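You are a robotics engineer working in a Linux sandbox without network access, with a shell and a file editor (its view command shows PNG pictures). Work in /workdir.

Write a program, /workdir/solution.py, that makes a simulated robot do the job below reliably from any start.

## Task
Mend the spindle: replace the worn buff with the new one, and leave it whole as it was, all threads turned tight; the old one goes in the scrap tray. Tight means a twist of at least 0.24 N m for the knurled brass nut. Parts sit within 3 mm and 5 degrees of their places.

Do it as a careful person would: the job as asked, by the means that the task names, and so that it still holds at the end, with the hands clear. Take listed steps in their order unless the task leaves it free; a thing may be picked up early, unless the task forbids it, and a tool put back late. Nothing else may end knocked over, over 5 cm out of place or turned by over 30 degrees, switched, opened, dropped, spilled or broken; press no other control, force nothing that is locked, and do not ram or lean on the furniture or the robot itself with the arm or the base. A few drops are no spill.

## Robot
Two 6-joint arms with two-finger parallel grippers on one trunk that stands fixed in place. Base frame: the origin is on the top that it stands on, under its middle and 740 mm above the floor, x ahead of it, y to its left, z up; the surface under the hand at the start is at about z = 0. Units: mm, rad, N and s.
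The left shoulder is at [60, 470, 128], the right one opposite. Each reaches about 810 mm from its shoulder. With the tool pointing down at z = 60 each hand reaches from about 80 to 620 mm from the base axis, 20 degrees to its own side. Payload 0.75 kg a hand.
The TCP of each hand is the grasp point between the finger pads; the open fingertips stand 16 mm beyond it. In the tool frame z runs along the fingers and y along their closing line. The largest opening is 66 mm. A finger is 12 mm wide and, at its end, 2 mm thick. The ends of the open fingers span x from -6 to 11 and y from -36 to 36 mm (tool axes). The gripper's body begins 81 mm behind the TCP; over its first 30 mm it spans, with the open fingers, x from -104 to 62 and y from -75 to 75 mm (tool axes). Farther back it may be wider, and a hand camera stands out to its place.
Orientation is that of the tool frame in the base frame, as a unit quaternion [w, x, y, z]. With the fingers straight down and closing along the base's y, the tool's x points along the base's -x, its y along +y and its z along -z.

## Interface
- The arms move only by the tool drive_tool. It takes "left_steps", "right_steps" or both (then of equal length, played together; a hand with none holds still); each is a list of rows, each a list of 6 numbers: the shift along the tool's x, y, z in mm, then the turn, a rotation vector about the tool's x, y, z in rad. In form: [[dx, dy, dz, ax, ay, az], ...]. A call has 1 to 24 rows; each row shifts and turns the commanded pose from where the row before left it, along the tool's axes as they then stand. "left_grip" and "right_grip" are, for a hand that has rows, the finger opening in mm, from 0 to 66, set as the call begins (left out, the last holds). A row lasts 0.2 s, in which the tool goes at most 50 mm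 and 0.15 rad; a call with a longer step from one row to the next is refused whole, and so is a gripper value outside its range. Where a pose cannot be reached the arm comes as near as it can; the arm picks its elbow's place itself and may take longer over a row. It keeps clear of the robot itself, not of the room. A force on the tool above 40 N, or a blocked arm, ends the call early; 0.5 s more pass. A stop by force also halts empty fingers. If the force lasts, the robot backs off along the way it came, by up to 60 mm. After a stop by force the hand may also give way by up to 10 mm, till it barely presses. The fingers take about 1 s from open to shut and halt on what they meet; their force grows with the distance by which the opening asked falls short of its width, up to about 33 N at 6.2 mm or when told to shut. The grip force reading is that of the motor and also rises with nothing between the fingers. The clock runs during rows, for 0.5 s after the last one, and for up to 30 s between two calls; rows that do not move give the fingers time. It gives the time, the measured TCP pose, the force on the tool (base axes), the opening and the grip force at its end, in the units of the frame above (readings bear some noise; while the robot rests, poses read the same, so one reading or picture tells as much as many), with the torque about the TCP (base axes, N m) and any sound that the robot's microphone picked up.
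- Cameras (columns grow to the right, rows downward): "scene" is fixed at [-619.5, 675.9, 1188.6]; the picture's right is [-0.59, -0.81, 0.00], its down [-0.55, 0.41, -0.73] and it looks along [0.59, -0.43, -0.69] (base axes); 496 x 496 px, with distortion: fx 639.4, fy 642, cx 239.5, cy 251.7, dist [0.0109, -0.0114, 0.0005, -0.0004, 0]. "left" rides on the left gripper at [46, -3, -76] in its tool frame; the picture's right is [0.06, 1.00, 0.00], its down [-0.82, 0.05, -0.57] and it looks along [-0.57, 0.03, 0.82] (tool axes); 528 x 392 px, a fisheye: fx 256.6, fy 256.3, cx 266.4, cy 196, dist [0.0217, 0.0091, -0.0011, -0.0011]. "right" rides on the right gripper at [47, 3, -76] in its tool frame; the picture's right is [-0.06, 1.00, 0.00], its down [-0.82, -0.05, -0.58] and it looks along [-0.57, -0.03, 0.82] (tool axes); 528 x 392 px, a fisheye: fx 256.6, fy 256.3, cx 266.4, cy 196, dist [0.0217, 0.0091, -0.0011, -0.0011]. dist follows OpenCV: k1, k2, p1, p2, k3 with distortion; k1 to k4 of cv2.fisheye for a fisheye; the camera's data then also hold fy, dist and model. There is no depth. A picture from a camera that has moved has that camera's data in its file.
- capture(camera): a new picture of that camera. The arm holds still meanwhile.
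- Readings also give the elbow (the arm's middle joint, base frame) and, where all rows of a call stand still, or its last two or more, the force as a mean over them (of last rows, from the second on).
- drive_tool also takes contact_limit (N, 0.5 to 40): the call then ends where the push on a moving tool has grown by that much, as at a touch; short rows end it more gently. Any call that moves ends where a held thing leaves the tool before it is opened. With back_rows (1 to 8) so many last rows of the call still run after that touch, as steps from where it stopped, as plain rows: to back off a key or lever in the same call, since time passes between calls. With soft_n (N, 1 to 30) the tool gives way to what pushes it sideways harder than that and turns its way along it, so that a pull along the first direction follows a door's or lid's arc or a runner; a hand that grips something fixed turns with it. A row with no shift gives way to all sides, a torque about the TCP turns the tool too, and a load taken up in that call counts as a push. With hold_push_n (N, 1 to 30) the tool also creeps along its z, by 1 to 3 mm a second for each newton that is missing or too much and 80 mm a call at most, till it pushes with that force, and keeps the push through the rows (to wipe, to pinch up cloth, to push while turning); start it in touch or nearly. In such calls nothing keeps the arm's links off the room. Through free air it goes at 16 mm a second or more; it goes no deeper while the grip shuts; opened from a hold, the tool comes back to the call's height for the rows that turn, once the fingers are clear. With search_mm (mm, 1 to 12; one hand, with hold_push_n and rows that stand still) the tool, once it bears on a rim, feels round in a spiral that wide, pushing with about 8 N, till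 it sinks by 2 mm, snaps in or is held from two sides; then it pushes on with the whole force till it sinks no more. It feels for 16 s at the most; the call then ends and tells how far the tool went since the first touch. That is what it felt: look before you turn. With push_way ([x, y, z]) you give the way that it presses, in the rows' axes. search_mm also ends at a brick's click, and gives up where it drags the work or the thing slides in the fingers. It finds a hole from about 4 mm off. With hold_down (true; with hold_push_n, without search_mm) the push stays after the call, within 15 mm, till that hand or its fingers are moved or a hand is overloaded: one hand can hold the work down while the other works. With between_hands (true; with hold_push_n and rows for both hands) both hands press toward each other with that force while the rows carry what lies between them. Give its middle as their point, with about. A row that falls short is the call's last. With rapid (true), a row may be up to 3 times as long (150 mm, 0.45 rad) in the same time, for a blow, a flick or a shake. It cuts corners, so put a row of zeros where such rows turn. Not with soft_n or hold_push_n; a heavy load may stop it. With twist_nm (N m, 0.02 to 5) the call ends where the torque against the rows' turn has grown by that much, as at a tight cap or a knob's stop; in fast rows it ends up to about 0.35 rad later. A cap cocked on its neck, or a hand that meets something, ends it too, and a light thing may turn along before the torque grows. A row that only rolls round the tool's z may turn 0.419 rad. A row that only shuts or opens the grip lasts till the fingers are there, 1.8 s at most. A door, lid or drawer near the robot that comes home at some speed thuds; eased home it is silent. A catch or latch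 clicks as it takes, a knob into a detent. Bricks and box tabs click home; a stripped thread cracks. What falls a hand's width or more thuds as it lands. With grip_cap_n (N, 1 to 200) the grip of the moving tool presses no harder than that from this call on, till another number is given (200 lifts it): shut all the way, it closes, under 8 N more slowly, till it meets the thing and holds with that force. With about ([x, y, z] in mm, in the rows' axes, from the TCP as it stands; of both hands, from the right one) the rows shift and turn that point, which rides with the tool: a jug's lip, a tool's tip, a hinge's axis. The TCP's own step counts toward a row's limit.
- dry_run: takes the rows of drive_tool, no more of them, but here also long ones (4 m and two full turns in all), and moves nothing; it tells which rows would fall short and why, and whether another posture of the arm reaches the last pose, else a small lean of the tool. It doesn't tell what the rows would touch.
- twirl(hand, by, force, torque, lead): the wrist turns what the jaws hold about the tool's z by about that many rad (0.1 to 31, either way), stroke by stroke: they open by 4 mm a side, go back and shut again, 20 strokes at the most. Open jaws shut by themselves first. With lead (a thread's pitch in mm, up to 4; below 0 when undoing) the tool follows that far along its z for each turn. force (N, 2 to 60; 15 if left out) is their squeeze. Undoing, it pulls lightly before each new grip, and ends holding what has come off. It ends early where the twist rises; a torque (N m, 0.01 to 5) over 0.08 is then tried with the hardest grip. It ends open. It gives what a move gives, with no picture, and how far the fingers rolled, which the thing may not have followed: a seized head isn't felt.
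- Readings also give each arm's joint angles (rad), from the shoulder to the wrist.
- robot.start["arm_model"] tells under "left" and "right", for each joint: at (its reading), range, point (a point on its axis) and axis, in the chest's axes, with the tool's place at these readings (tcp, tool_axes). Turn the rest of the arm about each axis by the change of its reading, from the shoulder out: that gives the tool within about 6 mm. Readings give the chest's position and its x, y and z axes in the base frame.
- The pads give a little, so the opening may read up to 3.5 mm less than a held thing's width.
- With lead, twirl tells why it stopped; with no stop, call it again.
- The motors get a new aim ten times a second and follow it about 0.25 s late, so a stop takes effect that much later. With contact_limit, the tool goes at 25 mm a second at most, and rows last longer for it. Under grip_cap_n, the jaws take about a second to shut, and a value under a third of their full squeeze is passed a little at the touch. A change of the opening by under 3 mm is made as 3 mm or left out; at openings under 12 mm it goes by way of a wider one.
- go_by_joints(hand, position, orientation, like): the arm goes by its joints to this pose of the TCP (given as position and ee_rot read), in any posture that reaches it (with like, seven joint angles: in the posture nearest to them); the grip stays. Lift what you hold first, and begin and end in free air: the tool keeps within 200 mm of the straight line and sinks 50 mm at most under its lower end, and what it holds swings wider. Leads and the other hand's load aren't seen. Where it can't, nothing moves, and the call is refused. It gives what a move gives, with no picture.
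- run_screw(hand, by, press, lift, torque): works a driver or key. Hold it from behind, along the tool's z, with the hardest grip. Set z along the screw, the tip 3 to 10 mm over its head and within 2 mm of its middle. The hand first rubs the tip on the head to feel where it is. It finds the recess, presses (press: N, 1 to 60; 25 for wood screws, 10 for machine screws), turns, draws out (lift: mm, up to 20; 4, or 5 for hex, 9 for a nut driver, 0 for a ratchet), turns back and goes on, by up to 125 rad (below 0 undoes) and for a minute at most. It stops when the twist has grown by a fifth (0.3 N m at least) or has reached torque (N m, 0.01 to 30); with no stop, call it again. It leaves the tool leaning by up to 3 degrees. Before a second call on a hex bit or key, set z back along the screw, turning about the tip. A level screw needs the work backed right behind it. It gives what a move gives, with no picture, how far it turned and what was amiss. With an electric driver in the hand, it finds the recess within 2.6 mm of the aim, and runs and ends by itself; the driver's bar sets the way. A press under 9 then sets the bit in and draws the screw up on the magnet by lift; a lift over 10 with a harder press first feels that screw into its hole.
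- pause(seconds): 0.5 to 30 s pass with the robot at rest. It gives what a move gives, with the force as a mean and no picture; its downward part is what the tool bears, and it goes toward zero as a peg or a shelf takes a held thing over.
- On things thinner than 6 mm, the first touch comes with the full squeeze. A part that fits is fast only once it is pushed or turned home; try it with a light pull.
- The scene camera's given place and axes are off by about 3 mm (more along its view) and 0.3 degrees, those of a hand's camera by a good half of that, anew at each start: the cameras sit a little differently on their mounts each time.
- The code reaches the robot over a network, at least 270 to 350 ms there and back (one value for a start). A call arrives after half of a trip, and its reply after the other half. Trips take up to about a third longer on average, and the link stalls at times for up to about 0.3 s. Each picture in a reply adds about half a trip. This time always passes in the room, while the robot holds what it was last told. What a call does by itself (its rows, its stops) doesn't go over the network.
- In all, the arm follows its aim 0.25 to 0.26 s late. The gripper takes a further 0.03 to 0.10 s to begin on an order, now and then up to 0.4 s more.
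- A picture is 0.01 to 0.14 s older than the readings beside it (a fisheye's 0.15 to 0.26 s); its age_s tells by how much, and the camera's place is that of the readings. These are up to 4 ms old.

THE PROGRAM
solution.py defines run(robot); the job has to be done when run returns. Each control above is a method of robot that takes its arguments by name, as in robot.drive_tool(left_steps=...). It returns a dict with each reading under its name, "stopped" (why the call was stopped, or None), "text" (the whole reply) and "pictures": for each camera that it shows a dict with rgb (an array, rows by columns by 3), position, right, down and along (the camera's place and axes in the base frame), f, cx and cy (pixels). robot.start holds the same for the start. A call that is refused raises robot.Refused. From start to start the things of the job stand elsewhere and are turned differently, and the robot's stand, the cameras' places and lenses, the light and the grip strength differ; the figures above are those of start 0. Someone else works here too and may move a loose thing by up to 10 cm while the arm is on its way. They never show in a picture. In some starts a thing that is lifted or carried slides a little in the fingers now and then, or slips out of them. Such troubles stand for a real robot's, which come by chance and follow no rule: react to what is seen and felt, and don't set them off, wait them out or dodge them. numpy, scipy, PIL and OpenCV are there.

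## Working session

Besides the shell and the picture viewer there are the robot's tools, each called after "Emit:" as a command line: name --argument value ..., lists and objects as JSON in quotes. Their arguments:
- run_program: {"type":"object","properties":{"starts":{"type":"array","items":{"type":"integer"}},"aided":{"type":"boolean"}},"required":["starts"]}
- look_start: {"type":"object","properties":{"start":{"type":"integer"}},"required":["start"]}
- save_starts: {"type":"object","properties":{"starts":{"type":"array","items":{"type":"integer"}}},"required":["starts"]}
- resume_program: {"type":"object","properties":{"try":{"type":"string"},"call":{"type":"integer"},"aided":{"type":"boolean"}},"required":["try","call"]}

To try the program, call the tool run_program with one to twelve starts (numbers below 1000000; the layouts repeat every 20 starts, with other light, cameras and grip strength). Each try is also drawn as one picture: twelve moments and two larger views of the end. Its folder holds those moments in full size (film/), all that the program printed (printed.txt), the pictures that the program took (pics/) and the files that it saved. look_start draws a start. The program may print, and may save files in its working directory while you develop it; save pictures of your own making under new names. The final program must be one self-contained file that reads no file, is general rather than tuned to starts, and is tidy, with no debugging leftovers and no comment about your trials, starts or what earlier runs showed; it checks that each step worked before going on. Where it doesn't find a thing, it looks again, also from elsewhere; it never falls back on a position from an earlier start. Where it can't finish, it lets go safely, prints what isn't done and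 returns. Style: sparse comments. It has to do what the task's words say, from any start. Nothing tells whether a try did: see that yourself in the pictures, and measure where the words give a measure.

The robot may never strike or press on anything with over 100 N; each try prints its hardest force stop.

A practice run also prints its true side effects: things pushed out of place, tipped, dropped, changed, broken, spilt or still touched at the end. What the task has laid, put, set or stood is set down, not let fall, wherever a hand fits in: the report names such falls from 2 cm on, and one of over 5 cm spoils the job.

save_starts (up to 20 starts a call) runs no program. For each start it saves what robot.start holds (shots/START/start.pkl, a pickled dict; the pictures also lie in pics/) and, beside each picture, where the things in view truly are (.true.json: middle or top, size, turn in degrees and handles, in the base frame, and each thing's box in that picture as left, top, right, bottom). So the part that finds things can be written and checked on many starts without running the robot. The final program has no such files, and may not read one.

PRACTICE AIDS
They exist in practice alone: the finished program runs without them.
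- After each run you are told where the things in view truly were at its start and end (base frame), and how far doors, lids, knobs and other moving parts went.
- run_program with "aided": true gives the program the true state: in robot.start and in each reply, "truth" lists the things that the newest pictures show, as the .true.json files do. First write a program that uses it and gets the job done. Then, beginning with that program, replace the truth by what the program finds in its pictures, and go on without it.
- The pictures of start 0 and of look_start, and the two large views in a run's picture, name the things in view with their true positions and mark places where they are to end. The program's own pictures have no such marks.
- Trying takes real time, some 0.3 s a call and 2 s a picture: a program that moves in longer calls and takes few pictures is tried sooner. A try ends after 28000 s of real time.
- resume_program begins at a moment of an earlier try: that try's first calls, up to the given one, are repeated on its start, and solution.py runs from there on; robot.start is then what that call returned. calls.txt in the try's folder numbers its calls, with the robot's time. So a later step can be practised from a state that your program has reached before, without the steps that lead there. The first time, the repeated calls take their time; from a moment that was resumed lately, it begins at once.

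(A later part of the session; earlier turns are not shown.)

```bash
cd /workdir && cat src/c_vision.py
```

```text
# ---------------------------------------------------------------- pictures

def tones(rgb, power=0.5):
    """Brightness and two colour differences. Edges stand out best at a low power, and lie true at a high one."""
    r, g, b = np.moveaxis((np.maximum(rgb.astype(np.float32) + 8, 0) / 256) ** power * 256, -1, 0)
    return np.stack([(r + g + b) / 3, 1.2 * (r - g), 0.6 * (r + g) - 1.2 * b], -1)


class View:
    """A picture, its lens, and the bodies (in the camera's frame) that stand in the way."""

    def __init__(self, picture):
        self.rgb = np.asarray(picture["rgb"])
        self.size = np.array(self.rgb.shape[1::-1])
        self.focus = np.array([picture["f"], picture.get("fy", picture["f"])], float)
        self.centre = np.array([picture["cx"], picture["cy"]], float)
        self.dist = np.r_[np.array(picture.get("dist", []), float), np.zeros(5)]
        self.fisheye = picture.get("model") == "fisheye"
        axes = np.array([picture["right"], picture["down"], picture["along"]], float).T
        self.pose = frame(Rotation.from_matrix(axes).as_matrix(), picture["position"])
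        self.screens = []
        self.mask = np.zeros(self.rgb.shape[:2], bool)
        self.q = None

    @cached_property
    def floats(self):
        return self.rgb.astype(np.float32)

    @cached_property
    def ridges(self):
        smooth = cv2.GaussianBlur(tones(self.rgb), (0, 0), 1.1)
        gx, gy = cv2.Sobel(smooth, cv2.CV_32F, 1, 0) / 8, cv2.Sobel(smooth, cv2.CV_32F, 0, 1) / 8
        g = [np.linalg.norm(gx * np.cos(a) + gy * np.sin(a), axis=2) for a in np.arange(8) * np.pi / 8]
        ridges = np.array([cv2.GaussianBlur(np.tanh(np.maximum(g[k] - g[k - 4], 0) / 6), (0, 0), 1.0) for k in range(8)])
        ridges[:, self.mask] = 0.15
        ridges[:, [0, -1]] = ridges[:, :, [0, -1]] = 0.1
        return ridges

    @cached_property
    def hues(self):
        """Each pixel's colour against that of the table top: logarithms of brightness, red share and blue share."""
        r, g, b = np.moveaxis(np.log(cv2.GaussianBlur(self.floats, (0, 0), 1.2) + 4), 2, 0)
        colours = np.dstack([g, r - g, b - g])
        seen, uv = self.sees(grid((60, -480), (420, 480), 10.0))
        table = self.lookup(colours, uv)[seen] if seen.sum() > 50 else colours[~self.mask]
        warm = (table[:, 1] - table[:, 2] > 0.3) & (table[:, 1] < 0.7)
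        return colours - np.median(table[warm] if warm.sum() > 20 else table, 0)

    def pixels(self, P):
        k = self.dist
        if self.fisheye:
            r = np.hypot(P[..., 0], P[..., 1]) + 1e-9
            t = np.minimum(np.arctan2(r, P[..., 2]), 1.7)
            s = t * t
            xy = P[..., :2] * (t * (1 + s * (k[0] + s * (k[1] + s * (k[2] + s * k[3])))) / r)[..., None]
        else:
            x, y = np.moveaxis(P[..., :2] / np.maximum(P[..., 2:], 1e-3), -1, 0).clip(-1.5, 1.5)
            s = x * x + y * y
            g = 1 + s * (k[0] + s * (k[1] + s * k[4]))
            xy = np.stack([x * g + 2 * k[2] * x * y + k[3] * (s + 2 * x * x),
                           y * g + k[2] * (s + 2 * y * y) + 2 * k[3] * x * y], -1)
        return xy * self.focus + self.centre

    def rays(self, uv):
        aim = uv = np.asarray(uv, float)
        for _ in range(4):
            xy = (aim - self.centre) / self.focus
            t = np.linalg.norm(xy, axis=-1, keepdims=True) + 1e-9
            ray = np.concatenate([xy * np.sin(t) / t, np.cos(t)] if self.fisheye else [xy, t * 0 + 1], -1)
            aim = aim + uv - self.pixels(ray)
        return unit(ray)

    def inside(self, uv, margin=3):
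        return ((uv > margin) & (uv < self.size - 1 - margin)).all(-1)

    def sees(self, points):
        """Which points of the room lie in the picture and clear of the fingers, and their pixels."""
        uv = self.pixels(apply(inv(self.pose), points))
        return self.inside(uv) & ~self.lookup(self.mask, uv), uv

    def lookup(self, image, uv):
        at = np.clip(np.round(uv).astype(int), 0, self.size - 1)
        return image[at[..., 1], at[..., 0]]

    def screen(self, shape, M, corners):
        """Note a body in the way, at pose M in the camera."""
        self.screens.append((shape, M))
        mask = np.zeros(self.mask.shape, np.uint8)
        cv2.fillConvexPoly(mask, cv2.convexHull(self.pixels(apply(M, corners)).astype(np.int32)), 1)
        self.mask |= cv2.dilate(mask, np.ones((5, 5), np.uint8)) > 0

    def share(self, pixels, points):
        """The share of the visible points of the room that fall on these pixels."""
        seen, uv = self.sees(points)
        return self.lookup(pixels, uv)[seen].sum() / max(seen.sum(), 8)

    def cells(self, pixels, z=0.0):
        """The cells of the table that, at height z, are seen to fall on these pixels."""
        seen, uv = self.sees(TABLE + UP * z)
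        return seen & self.lookup(pixels, uv)

    def outline(self, M, bodies, gap=2.0, screened=True):
        """The visible edge points of bodies at pose M in the camera: points, pixels and normals."""
        eye = inv(M)[:3, 3]
        found = [(B, *shape.edges(apply(np.linalg.inv(B), eye), gap)) for shape, B in bodies]
        P = np.vstack([apply(B, p) for B, p, _ in found])
        D = np.vstack([d @ B[:3, :3].T for B, _, d in found])
        uv = self.pixels(apply(M, P))
        keep = self.inside(uv) if screened else np.ones(len(P), bool)
        for shape, B in bodies + [(s, inv(M) @ B) for s, B in self.screens if screened]:
            back = np.linalg.inv(B)
            keep[keep] = ~shape.hides(apply(back, P[keep]), apply(back, eye))
        P, D, uv = P[keep], D[keep], uv[keep]
        along = unit(self.pixels(apply(M, P + 0.1 * D)) - uv)
        return P, uv, np.c_[along[:, 1], -along[:, 0]]

    def nearest_edges(self, uv, normals, width):
        """How far along each normal the likeliest edge lies, and its contrast."""
        reach = np.ceil(2.2 * width) + 2.5
        s = np.arange(-reach, reach + 0.01, 0.5)
        rgb, rows = 0, np.arange(len(uv))[:, None]
        for aside in (-1.2, 0, 1.2):
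            at = (uv + aside * normals[:, ::-1] * [-1, 1])[:, None] + s[:, None] * normals[:, None]
            rgb = rgb + cv2.remap(self.floats, at.astype(np.float32), None, cv2.INTER_CUBIC,
                                  borderMode=cv2.BORDER_REPLICATE) / 3
        g, true = (np.linalg.norm(t[:, 4:] - t[:, :-4], axis=2) / 2 for t in (tones(rgb), tones(rgb, 1.7)))
        s = s[2:-2]
        peak = (g[:, 4:-4] >= g[:, 3:-5]) & (g[:, 4:-4] > g[:, 5:-3])
        k = (peak * np.sqrt(g[:, 4:-4]) * np.exp(-0.5 * (s[4:-4] / (1.2 * width)) ** 2)).argmax(1)[:, None] + 4
        contrast = g[rows, k][:, 0] * peak.any(1)
        k += true[rows, k + np.arange(-2, 3)].argmax(1)[:, None] - 2
        a, b, c = true[rows, k + np.arange(-1, 2)].T
        return s[k[:, 0]] + 0.5 * np.clip(0.5 * (a - c) / np.minimum(a - 2 * b + c, -1e-6), -0.5, 0.5), contrast

    def edge_strength(self, uv, normals):
        """From 0 to 1: how clear an edge with that normal lies at each pixel."""
        way = np.round(np.arctan2(normals[..., 1], normals[..., 0]) * 8 / np.pi).astype(int) % 8
        at = np.clip(np.round(uv).astype(int), 0, self.size - 1)
        return self.ridges[way, at[..., 1], at[..., 0]]


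class Fit:
    """The pose of bodies in a picture, refined on their edges from pose M, with a prior about pose mean."""

    def __init__(self, view, bodies, M, spread, mean=None, widths=(3, 2, 1.5, 1.2, 1.2)):
        mean = M if mean is None else mean
        prior = np.linalg.inv(spread) if np.ndim(spread) == 2 else np.diag(1 / np.square(spread))
        self.pose, self.count, self.support, self.info = M, 0, 0.0, np.zeros((6, 6))
        for width in widths:
            P, uv, normals = view.outline(M, bodies)
            if len(P) < 12:
                return
            miss, contrast = view.nearest_edges(uv, normals, width)
            X = apply(M, P)
            G = np.stack([((view.pixels(X + 0.01 * e) - uv) * normals).sum(1) * 100 for e in np.eye(3)], 1)
            J = np.c_[G, np.cross(X - M[:3, 3], G)]
            sure, pull, step = np.clip((contrast - 2) / 8, 0, 1), prior @ offset(M, mean), np.zeros(6)
            for k in range(5):
                w = sure / (1 + ((miss - J @ step) / (width * (0.5 if k else 1))) ** 2) ** 2
                info = J.T @ (J * w[:, None])
                step = np.linalg.solve(info + prior, J.T @ (w * miss) - pull)
            M = nudged(M, step)
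        self.pose, self.count, self.info = M, len(P), info
        self.support = float((np.clip((contrast - 2) / 4, 0, 1) * (np.abs(miss - J @ step) < 0.9)).mean())


def best_aim(view, bodies, M, reach):
    """M turned about the camera so that the outline lies best on the picture's edges, within reach pixels."""
    span = np.arange(-reach, reach + 1, 1.5)
    shifts = np.stack(np.meshgrid(span, span), -1).reshape(-1, 1, 2)
    found = []
    for roll in np.linspace(-1, 1, 5) * reach / 350:
        rolled = frame(rot(unit(M[:3, 3]) * roll)) @ M
        _, uv, normals = view.outline(rolled, bodies, 5.0)
        if len(uv) >= 12:
            score = view.edge_strength(uv + shifts, normals).mean(1)
            a, b = view.rays([uv.mean(0), uv.mean(0) + shifts[score.argmax(), 0]])
            found.append((score.max(), frame(rot(np.cross(a, b))) @ rolled))
    return max(found, key=lambda f: f[0])[1] if found else M


def camera_mount(view, mount, gap):
    """The camera's pose on the hand, corrected by where the fingers appear."""
    bodies = [(Lines([on_finger(edge, side, gap) for edge in FINGER_EDGES for side in (-1, 1)]), frame())]
    M = inv(mount)
    P, uv, normals = view.outline(M, bodies)
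    shifts = np.stack(np.meshgrid(np.arange(-4, 4.1, 0.5), np.arange(-4, 4.1, 0.5), np.arange(-8, 8.1, 1)), -1)
    shifts = shifts.reshape(-1, 1, 3)
    score = view.edge_strength(view.pixels(apply(M, P) + shifts), normals).mean(1)
    first = frame(p=shifts[score.argmax(), 0]) @ M
    fit = Fit(view, bodies, first, (2, 2, 3, 0.003, 0.003, 0.003), M, (2, 1.5, 1, 1))
    return inv(fit.pose), fit.support


def grid(low, high, step):
    x, y = np.meshgrid(*[np.arange(a, b + step / 2, step) for a, b in zip(low, high)], indexing="ij")
    return np.stack([x, y, 0 * x], -1)


CELL = 5.0
TABLE = grid((-100, -600), (700, 600), CELL)


def at_cells(values, places):
    i, j = np.moveaxis(np.round((places - TABLE[0, 0])[..., :2] / CELL).astype(int), -1, 0)
    return values[i.clip(0, TABLE.shape[0] - 1), j.clip(0, TABLE.shape[1] - 1)]


def distance_from(cells):
    return CELL * cv2.distanceTransform((~cells).astype(np.uint8), cv2.DIST_L2, 5).clip(0, 1000)


def bare_wood(view):
    light, red, blue = np.moveaxis(view.hues, 2, 0)
    return (light > -0.8) & (light < 0.6) & (np.abs(red) < 0.11) & (np.abs(blue) < 0.2) & ~view.mask


def red_paint(view):
    return (view.hues[..., 1] > 0.45) & (view.hues[..., 2] > -0.1) & ~view.mask


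def scan(view, bodies, around, reach):
    """Likely places of upright bodies on the table within reach of a point, the likeliest first."""
    found = []
    for centre in around + grid((-reach, -reach), (reach, reach), 50.0).reshape(-1, 3):
        M = inv(view.pose) @ frame(p=centre)
        far = np.linalg.norm(M[:3, 3])
        if far < 900 + 900 * (not view.fisheye) and view.inside(view.pixels(M[:3, 3]), -20):
            size = far / view.focus[0]
            P, _, normals = view.outline(M, bodies, max(5 * size, 4.0), screened=False)
            shifts = grid((-25, -25), (25, 25), max(1.8 * size, 1.5)).reshape(-1, 1, 3)
            score = view.edge_strength(view.pixels(apply(M, P + shifts)), normals).mean(1)
            found.append((score.max(), centre + shifts[score.argmax(), 0]))
    return [place for _, place in sorted(found, key=lambda f: -f[0])]


def fit_upright(view, bodies, place, doubt=10.0):
    C = inv(view.pose)
    return Fit(view, bodies, C @ frame(p=place), spread_in(C, [doubt] * 2 + [doubt / 2], [doubt / 200] * 3),
               widths=(4, 3, 2, 1.5, 1.2, 1.2))


def ring_of(radius, z=0.0):
    a = np.arange(24) * np.pi / 12
    return np.c_[radius * np.cos(a), radius * np.sin(a), np.full(24, z)]


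def fit_held(view, part, mount, hold, squash=1.0):
    """The part between the fingers. It may have slid on the pads and pivoted about their closing line."""
    bodies, C, pivot = [(part.shape, np.diag([1, squash, 1, 1]))], inv(mount), np.array([3.0, 0, 10])
    shifts = grid((-7, -7), (7, 7), 0.75).reshape(-1, 1, 3)[..., [0, 2, 1]]
    tilts, starts, scores = np.radians(np.arange(-30, 31, 3)), [], []
    for tilt in tilts:
        R = rot([0, tilt, 0])
        T = frame(R, pivot - R @ pivot) @ along(hold.axis, hold.point)
        P, _, normals = view.outline(C @ T, bodies, 3.0)
        score = view.edge_strength(view.pixels(apply(C, apply(T, P) + shifts)), normals).sum(1) / max(len(P), 20)
        starts.append(C @ frame(p=shifts[score.argmax(), 0]) @ T)
        scores.append(score.max())
    padded = np.r_[0, scores, 0]
    peaks = [k for k in np.argsort(scores)[::-1] if scores[k] >= max(padded[k], padded[k + 2])][:3]
    fits = [(Fit(view, bodies, M, spread_in(C, (3, 1, 3), (0.03, 0.12, 0.03)), widths=(2, 1.5, 1.2, 1.2)), tilt)
            for M, tilt in [(starts[k], tilts[k]) for k in peaks] + [(C @ along(hold.axis, hold.point), 0)]]
    return max(fits, key=lambda f: f[0].support - 0.3 * abs(f[1]))[0]


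def tray_cells(view):
    return view.cells(red_paint(view)) & view.cells(red_paint(view), TRAY_RIM)


def tray_middle(views, buff):
    """The place where the tray's outline takes in the most red, if the pictures show nearly all of it."""
    hidden = [] if buff is None else [apart(TABLE, buff) < 55]
    red = np.any([tray_cells(view) for view in views] + hidden, 0).astype(np.float32)
    patch = grid((-115, -115), (115, 115), CELL)
    outlines = [(np.abs(patch @ rot(UP * turn))[..., :2] <= TRAY_HALF).all(-1) for turn in np.arange(18) * np.pi / 18]
    cover = np.max([cv2.filter2D(red, -1, outline / outline.sum(), borderType=cv2.BORDER_CONSTANT) for outline in outlines], 0)
    return TABLE[cover > 0.98 * cover.max()].mean(0) if cover.max() > 0.75 else None
```

```bash
cd /workdir && cat src/d_arm.py
```

```text
# ---------------------------------------------------------------- arms

JOINTS = [0, 1, 3, 4, 5, 6]
FRICTION = np.array([0.0055, 0.0056, 0.007, 0.003, 0.003, 0.003])
DROOP = np.array([0, 0.0098, 0.01, 0, 0.0015, 0])
# What the readings may be off by: the stand, the plate's turn, joint zeros, joint scales, the hand's seat.
ERROR_SPREAD = np.r_[30, 30, 3, 0.1, 0.012, 0.012, 0.012, 0.04, 0.04, 0.04, [0.008] * 6, [1.0] * 3, [0.008] * 3]
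MID_POSTURE = np.array([0, 0, 1.8, 0, 1.0, 0])
LOOKOUT = np.array([-0.34, 1.58, 0, 1.9, 0])


def rows_through(poses):
    steps = [inv(a) @ b for a, b in zip(poses, poses[1:])]
    return [np.r_[step[:3, 3], rotvec(step[:3, :3])].tolist() for step in steps]


class Hold:
    """A point and an upward axis in the tool frame.

    That leaves one freedom. Either a rolling joint keeps a fixed angle, or the hand is turned aside by swing.
    """

    def __init__(self, point, axis, swing=0.0):
        self.point, self.axis = np.array(point, float), unit(np.array(axis, float))
        self.swing, self.roll = swing, 0.0
        self.fixed = None if swing else 3 if self.axis[2] > -0.87 else 5

    @staticmethod
    def pitched(degrees, swing=0.0):
        return Hold((0, 0, 0), [-np.sin(np.radians(degrees)), 0, -np.cos(np.radians(degrees))], swing)

    @staticmethod
    def on(part, pitch=None, swing=0.0):
        """The hold whose point is the middle of the part's underside."""
        pitch = part.pitch if pitch is None else pitch
        hold, pad = Hold.pitched(pitch, swing), np.array(PADS[pitch], float)
        return hold.but(point=pad - hold.axis * (part.tips + (pad - FINGER_CORNER) @ hold.axis))

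    def swung(self, swing):
        return Hold(self.point, self.axis, swing)

    def suits(self, part):
        """Whether the part sits square enough for the shaft, with the palm above its tip at the seat."""
        tip = self.point + self.axis * (SHAFT_TOP - part.seat)
        return self.axis @ Hold.on(part).axis > np.cos(np.radians(12)) and tip[2] > PALM

    def but(self, **changes):
        other = copy.copy(self)
        vars(other).update(changes)
        return other


class Arm:
    """One arm: its kinematics, what its camera has shown about their errors, and its moves."""

    def __init__(self, robot, side):
        self.robot, self.side = robot, side
        start = robot.start
        model = start["arm_model"][side]
        chest = frame(np.array(start["chest axes"], float).T, start["chest position"])
        self.zero = np.array(model["at"])[JOINTS]
        self.limits = np.array(model["range"])[JOINTS]
        self.pivots = apply(chest, np.array(model["point"])[JOINTS])
        self.axes = unit(np.array(model["axis"])[JOINTS] @ chest[:3, :3].T)
        self.tool = chest @ frame(Rotation.from_matrix(np.array(model["tool_axes"]).T).as_matrix(), model["tcp"])
        self.shoulder = self.pivots[1]
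        self.heading = self.bearing(self.tool[:3, 3])
        self.error, self.doubt = np.zeros(len(ERROR_SPREAD)), np.diag(ERROR_SPREAD ** 2)
        self.lag = np.array([DROOP + FRICTION, DROOP - FRICTION])
        self.take(start)
        self.command = self.chain(self.q)[0]
        self.mount = inv(self.command) @ View(start["pictures"][side]).pose
        self.hold, self.held, self.views, self.stop = Hold.pitched(0), None, [], ""

    def chain(self, q):
        """The tool's pose, and each joint's axis and pivot."""
        M, axes, pivots = np.eye(4), [], []
        for axis, pivot, turn in zip(self.axes, self.pivots, q - self.zero):
            axes.append(M[:3, :3] @ axis)
            pivots.append(apply(M, pivot))
            R = rot(axis * turn)
            M = M @ frame(R, pivot - R @ pivot)
        return M @ self.tool, np.array(axes), np.array(pivots)

    def true_chain(self, q, error=None):
        e = self.error if error is None else error
        M, axes, pivots = self.chain(q + e[4:10] + e[10:16] * (q - MID_POSTURE - [self.zero[0], 0, 0, 0, 0, 0]))
        return frame(p=e[:3]) @ M @ frame(rot(e[19:22]), e[16:19]), axes, pivots + e[:3]

    def pose(self, q=None):
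        return self.true_chain(self.q if q is None else q)[0]

    def where(self, hold=None):
        return apply(self.pose(), (hold or self.hold).point)

    def take(self, reply):
        """Note a reply's readings, with the joint angles made to agree with the finer reading of the pose."""
        w, x, y, z = reply[self.side + "_ee_rot"]
        read = frame(Rotation.from_quat([x, y, z, w]).as_matrix(), reply[self.side + "_position"])
        q = np.array(reply[self.side + "_joint angles"], float)[JOINTS]
        M, axes, pivots = self.chain(q)
        weight = np.array([1, 1, 1, 100, 100, 100])
        J = np.vstack([np.cross(axes, M[:3, 3] - pivots).T, axes.T]) * weight[:, None]
        self.q = q + np.linalg.solve(J.T @ J + 900 * np.eye(6), J.T @ (offset(read, M) * weight))
        self.gap = reply[self.side + "_finger_gap"]
        self.reply = reply
        return reply

    def bearing(self, target):
        return np.arctan2(*(np.asarray(target)[:2] - self.shoulder[:2])[::-1])

    def outward(self, target, swing=0.0):
        return rot(UP * (self.bearing(target) + swing))[:, 0]

    def solve(self, hold, target, q=None, up=UP):
        """Joint angles that put the hold's point at target with its axis along up; None if out of reach."""
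        if q is None:
            q = np.r_[self.zero[0] + (self.bearing(target) - self.heading) * np.sign(self.axes[0, 2]), MID_POSTURE[1:]]
        q = np.array(q, float)
        free = np.arange(6) != hold.fixed
        q[~free] = hold.roll
        ahead, weight = self.outward(target, hold.swing), 200.0 * free.all()
        for _ in range(40):
            M, axes, pivots = self.true_chain(q)
            point, axis = apply(M, hold.point), M[:3, :3] @ hold.axis
            miss = np.r_[target - point, 200 * (up - axis), -weight * M[:3, 1] @ ahead]
            if np.abs(miss).max() < 0.02:
                return q if q[2] > 0.33 else None
            J = np.c_[np.cross(axes, point - pivots), 200 * np.cross(axes, axis), weight * np.cross(axes, M[:3, 1]) @ ahead]
            step = np.linalg.solve(J[free] @ J[free].T + 10 * np.eye(free.sum()), J[free] @ miss)
            q[free] += step * min(1, 0.4 / np.abs(step).max())
            q = np.clip(q, self.limits[:, 0] + 0.03, self.limits[:, 1] - 0.03)
        return None

    def call(self, name, **arguments):
        return self.take(getattr(self.robot, name)(**arguments))

    def play(self, rows, goal, gap=None, **options):
        """Run rows that lead to the commanded pose goal. False if they were cut short."""
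        if gap is not None:
            options[self.side + "_grip"] = float(gap)
        for k in range(0, len(rows), 24):
            reply = self.call("drive_tool", **{self.side + "_steps": rows[k:k + 24]}, **options)
            if reply["stopped"] or "out of reach" in reply["text"]:
                self.sync()
                self.stop = reply["stopped"] or "out of reach"
                break
        else:
            self.command, self.stop = goal, ""
        self.check_grip()
        return not self.stop

    def check_grip(self):
        if self.held and self.gap < self.held.width - 9:
            part, self.held = self.held, None
            raise Slipped(f"the {part.name} slipped out of the fingers")

    def send(self, commands, **options):
        """Play commanded joint angles, a row each."""
        poses = [self.command]
        for q in commands:
            goal, last = self.chain(q)[0], poses[-1]
            d = offset(goal, last)
            n = int(max(np.linalg.norm(d[:3]) / 48, np.linalg.norm(d[3:]) / 0.145)) + 1
            poses += [nudged(last, d * k / n) for k in range(1, n + 1)]
        return self.play(rows_through(poses), poses[-1], **options)

    def can_take(self, hold, *targets):
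        """Whether the hand gets to these places one after the other, clear of the robot itself."""
        path = [self.solve(hold, target) for target in targets]
        if any(q is None for q in path):
            return False
        poses = [self.command] + [self.chain(q)[0] for q in np.vstack([np.linspace(self.q, path[0], 9)[1:], path])]
        return "short" not in self.robot.dry_run(**{self.side + "_steps": rows_through(poses)})["text"]

    def rest(self, q=None):
        """The command under which the joints stay at q with no pull on their friction."""
        q = self.q if q is None else q
        return q - self.lag.mean(0) * self.load(q)

    def load(self, q):
        """Droop and friction grow with the arm's reach and with what it carries."""
        M, _, pivots = self.chain(q)
        elbow, wrist, hand = (np.vstack([pivots[[2, 4]], M[:3, 3]]) - self.shoulder) @ self.outward(pivots[4])
        weight = 1.15 if self.held and self.held.radius > 20 else 1.0
        return np.array([1, weight * max(0.5, 1 + elbow / 190 + (hand - wrist) / 800), weight, 1, 1, 1])

    def sync(self):
        """Make the command known again, without moving."""
        self.command = self.chain(self.rest())[0]
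        x, y, z, w = Rotation.from_matrix(self.command[:3, :3]).as_quat()
        with suppress(self.robot.Refused):
            self.call("go_by_joints", hand=self.side, position=self.command[:3, 3].tolist(), orientation=[w, x, y, z],
                      like=np.insert(self.q, 2, 0).tolist())

    def glide(self, path, learn=True):
        """Follow joint angles, leading each joint by its friction, and let the lead go at the end."""
        way, commands, last = np.zeros(6), [], self.q
        for q in path:
            way = np.where(np.abs(q - last) > 4e-4, np.sign(q - last), way)
            commands.append(self.rest(q) + way * self.load(q) * (self.lag[0] - self.lag[1]) / 2)
            last = q
        gain = np.array([0.3, 0.7, 0.6, 0.25, 0.25, 0.25]) * (1 if len(path) < 4 else 0.6)
        free = self.send(commands + commands[-1:] * 3 + [self.rest(last)])
        if free and learn:
            miss = np.clip(self.joint_miss(last) / self.load(last), -0.006, 0.006)
            self.lag += gain * miss * np.array([way < 0, way > 0])
            middle, half = self.lag.mean(0), np.clip((self.lag[0] - self.lag[1]) / 2, 0.3 * FRICTION, 2.5 * FRICTION)
            self.lag = np.array([middle + half, middle - half])
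        return free

    def joint_miss(self, q):
        """Reading less q, with what the fixed rolling joint is off by put down to the other one."""
        miss, fixed = self.q - q, self.hold.fixed
        if fixed == 3:
            miss[5] += miss[3] * (self.chain(q)[1][3] @ self.chain(q)[1][5])
            miss[3] = 0
        return miss

    def line(self, hold, targets, pace):
        """Joint angles along straight lines through targets, pace mm a row; None if out of reach."""
        path, last = [self.q], self.where(hold)
        for target in targets:
            n = int(np.linalg.norm(target - last) / pace) + 1
            for point in np.linspace(last, target, n + 1)[1:]:
                path.append(self.solve(hold, point, path[-1]))
                if path[-1] is None:
                    return None
            last = np.asarray(target, float)
        return path[1:]

    def move(self, *targets, hold=None, pace=25.0, learn=True):
        """Carry the hold's point straight through targets. A change of hold is spread over the way."""
        self.hold = hold or self.hold
        path = self.line(self.hold, targets, pace)
        if path is None:
            raise Trouble(f"the {self.side} hand cannot reach {np.round(targets[-1])}")
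        first = self.solve(self.hold, self.where(), self.q)
        surplus = self.q - (path[0] if first is None else first)
        path = [path[0]] * max(0, int(np.abs(surplus).max() / 0.08) + 1 - len(path)) + path
        fade = np.linspace(1, 0, len(path) + 1)[1:]
        return self.glide([q + f * surplus for q, f in zip(path, fade)], learn)

    def swing(self, *postures):
        """Go through postures, joint by joint."""
        path = [self.q]
        for q in postures:
            path += list(np.linspace(path[-1], q, int(np.abs(q - path[-1]).max() / 0.1) + 2)[1:])
        return self.glide(path[1:])

    def stand_by(self, heading=15):
        """Draw the hand back and up, then turn the arm by so many degrees toward the middle."""
        inward = -np.sign(self.shoulder[1]) * np.radians(heading) - self.heading
        self.swing(np.r_[self.q[0], LOOKOUT], np.r_[self.zero[0] + inward * np.sign(self.axes[0, 2]), LOOKOUT])

    def settle(self, target, across=1.0, height=1.0, tries=4):
        for _ in range(tries):
            d = target - self.where()
            if np.hypot(*d[:2]) < across and abs(d[2]) < height and lean(self.pose()[:3, :3] @ self.hold.axis) < 1:
                break
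            self.move(target, pace=10.0)

    def dipped(self, z, q=None):
        """The posture in which the shoulder alone has brought the hold's point to height z."""
        q = np.array(self.q if q is None else q)
        for _ in range(2):
            M, axes, pivots = self.true_chain(q)
            point = apply(M, self.hold.point)
            q[1] += (z - point[2]) / np.cross(axes[1], point - pivots[1])[2]
        return q

    def poise(self, target, above, across=0.5):
        """Hover where a dip of the shoulder leads to target. The last trim is by the wrist, the shortest lever."""
        for _ in range(6):
            M, axes, pivots = self.true_chain(self.dipped(target[2]))
            point = apply(M, self.hold.point)
            d, z = (target - point)[:2], self.where()[2] - target[2]
            note("   poise", d, "%.1f %.1f" % (z, lean(M[:3, :3] @ self.hold.axis)))  #dev
            if np.hypot(*d) > 2.5 or abs(z - above) > 2.5 or lean(M[:3, :3] @ self.hold.axis) > 1.2:
                self.glide([self.dipped(target[2] + above, self.reach(self.hold, target))])
            elif np.hypot(*d) > across:
                J = np.cross(axes, point - pivots).T[:2] * [0, 0, 0, 1, 1, 0]
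                step = J.T @ np.linalg.solve(J @ J.T + 400 * np.eye(2), d)
                self.glide([self.q + step * (np.abs(step) > 6e-4)])
            else:
                break

    def reach(self, hold, target):
        q = self.solve(hold, target, self.q)
        if q is None:
            raise Trouble(f"the {self.side} hand cannot reach {np.round(target)}")
        return q

    def dip(self, z):
        """Go to height z by the shoulder alone, while friction keeps the other joints where they are."""
        self.glide(np.linspace(self.q, self.dipped(z), 4)[1:], learn=False)
        return self.where()[2]

    def slide(self, dz, pace=6.0):
        """Go up or down from where the hand is, and keep its lean. Returns how far it went."""
        start, up, path = self.where(), self.pose()[:3, :3] @ self.hold.axis, [self.q]
        hold = self.hold.but(roll=self.q[self.hold.fixed or 0])
        for z in np.linspace(0, dz, int(abs(dz) / pace) + 2)[1:]:
            q = self.solve(hold, start + UP * z, path[-1], up)
            path.append(path[-1] if q is None else q)
        self.glide(path[1:], learn=False)
        return self.where()[2] - start[2]

    def wound(self):
        """How far the wrist has rolled clockwise from its middle."""
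        M, axes, _ = self.chain(self.q)
        return self.q[5] * np.sign(axes[5] @ M[:3, 2])

    def roll(self, by, gap=None, step=0.41, **options):
        """Turn about the tool's z, clockwise from above, once the fingers have gone to gap."""
        n = int(abs(by) / step) + 1
        rows = [[0.0] * 6] * (gap is not None) + [[0, 0, 0, 0, 0, float(by / n)]] * n
        return self.play(rows, self.command @ frame(rot(UP * by)), gap, **options)

    def grip(self, gap, **options):
        self.play([[0.0] * 6], self.command, gap, **options)

    def take_hold(self, part):
        """Shut the fingers; False if it is not the part's width that stops them."""
        self.grip(0, grip_cap_n=part.squeeze)
        if self.stop:
            self.grip(0)
        note("grip", part.name, self.gap, self.reply[self.side + "_gripper_force"])  #dev
        self.held = part if -7 < self.gap - part.width < 2 else None
        return self.held is not None

    def let_go(self, gap):
        self.held = None
        self.send([self.rest()])
        self.grip(gap)

    def shoot(self):
        return self.robot.capture(camera=self.side)["pictures"][self.side], self.q

    def develop(self, picture, q):
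        view = View(picture)
        view.pose, view.q = self.pose(q) @ self.mount, q
        for corners in (on_finger(lump, side, self.gap) for lump in FINGER_LUMPS for side in (-1, 1)):
            view.screen(Lump(corners), inv(self.mount), corners)
        return view

    def look(self):
        return self.develop(*self.shoot())

    def calibrate(self, pictures):
        mounts = [camera_mount(View(picture), self.mount, self.gap) for picture in pictures]
        best = max(support for _, support in mounts)
        good = [offset(mount, self.mount) for mount, support in mounts if support >= 0.85 * best]
        note("mount", [round(s, 2) for _, s in mounts], np.median(good, 0)[:3], np.ptp(good, axis=0)[:3])  #dev
        self.mount = nudged(self.mount, np.median(good, 0))

    def reckon_again(self, view):
        """An earlier picture, placed by what has been learnt since."""
        view.pose = self.pose(view.q) @ self.mount
        return view

    def spindle_in_camera(self, spindle, q, error):
        return inv(self.true_chain(q, error)[0] @ self.mount) @ spindle @ frame(rot(UP * error[3]))

    def expect(self, spindle, q):
        """Where the spindle should appear in the camera, and how that depends on the errors."""
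        M = self.spindle_in_camera(spindle, q, self.error)
        steps = np.diag(ERROR_SPREAD * 0.01)
        J = np.array([offset(self.spindle_in_camera(spindle, q, self.error + s), M) / s.sum() for s in steps]).T
        return M, J

    def learn(self, spindle, fit, q):
        """A Kalman step on the errors, from one sighting of the spindle."""
        noise = 6 * np.linalg.inv(fit.info + np.diag([1e-4] * 3 + [1.0] * 3)) + np.diag([0.2] * 3 + [0.0012] * 3) ** 2
        before = self.error
        for _ in range(2):
            M, J = self.expect(spindle, q)
            gain = self.doubt @ J.T @ np.linalg.inv(J @ self.doubt @ J.T + noise)
            self.error = before + gain @ (offset(fit.pose, M) + J @ (self.error - before))
        self.doubt = self.doubt - gain @ J @ self.doubt + np.diag(ERROR_SPREAD * 0.004) ** 2
```

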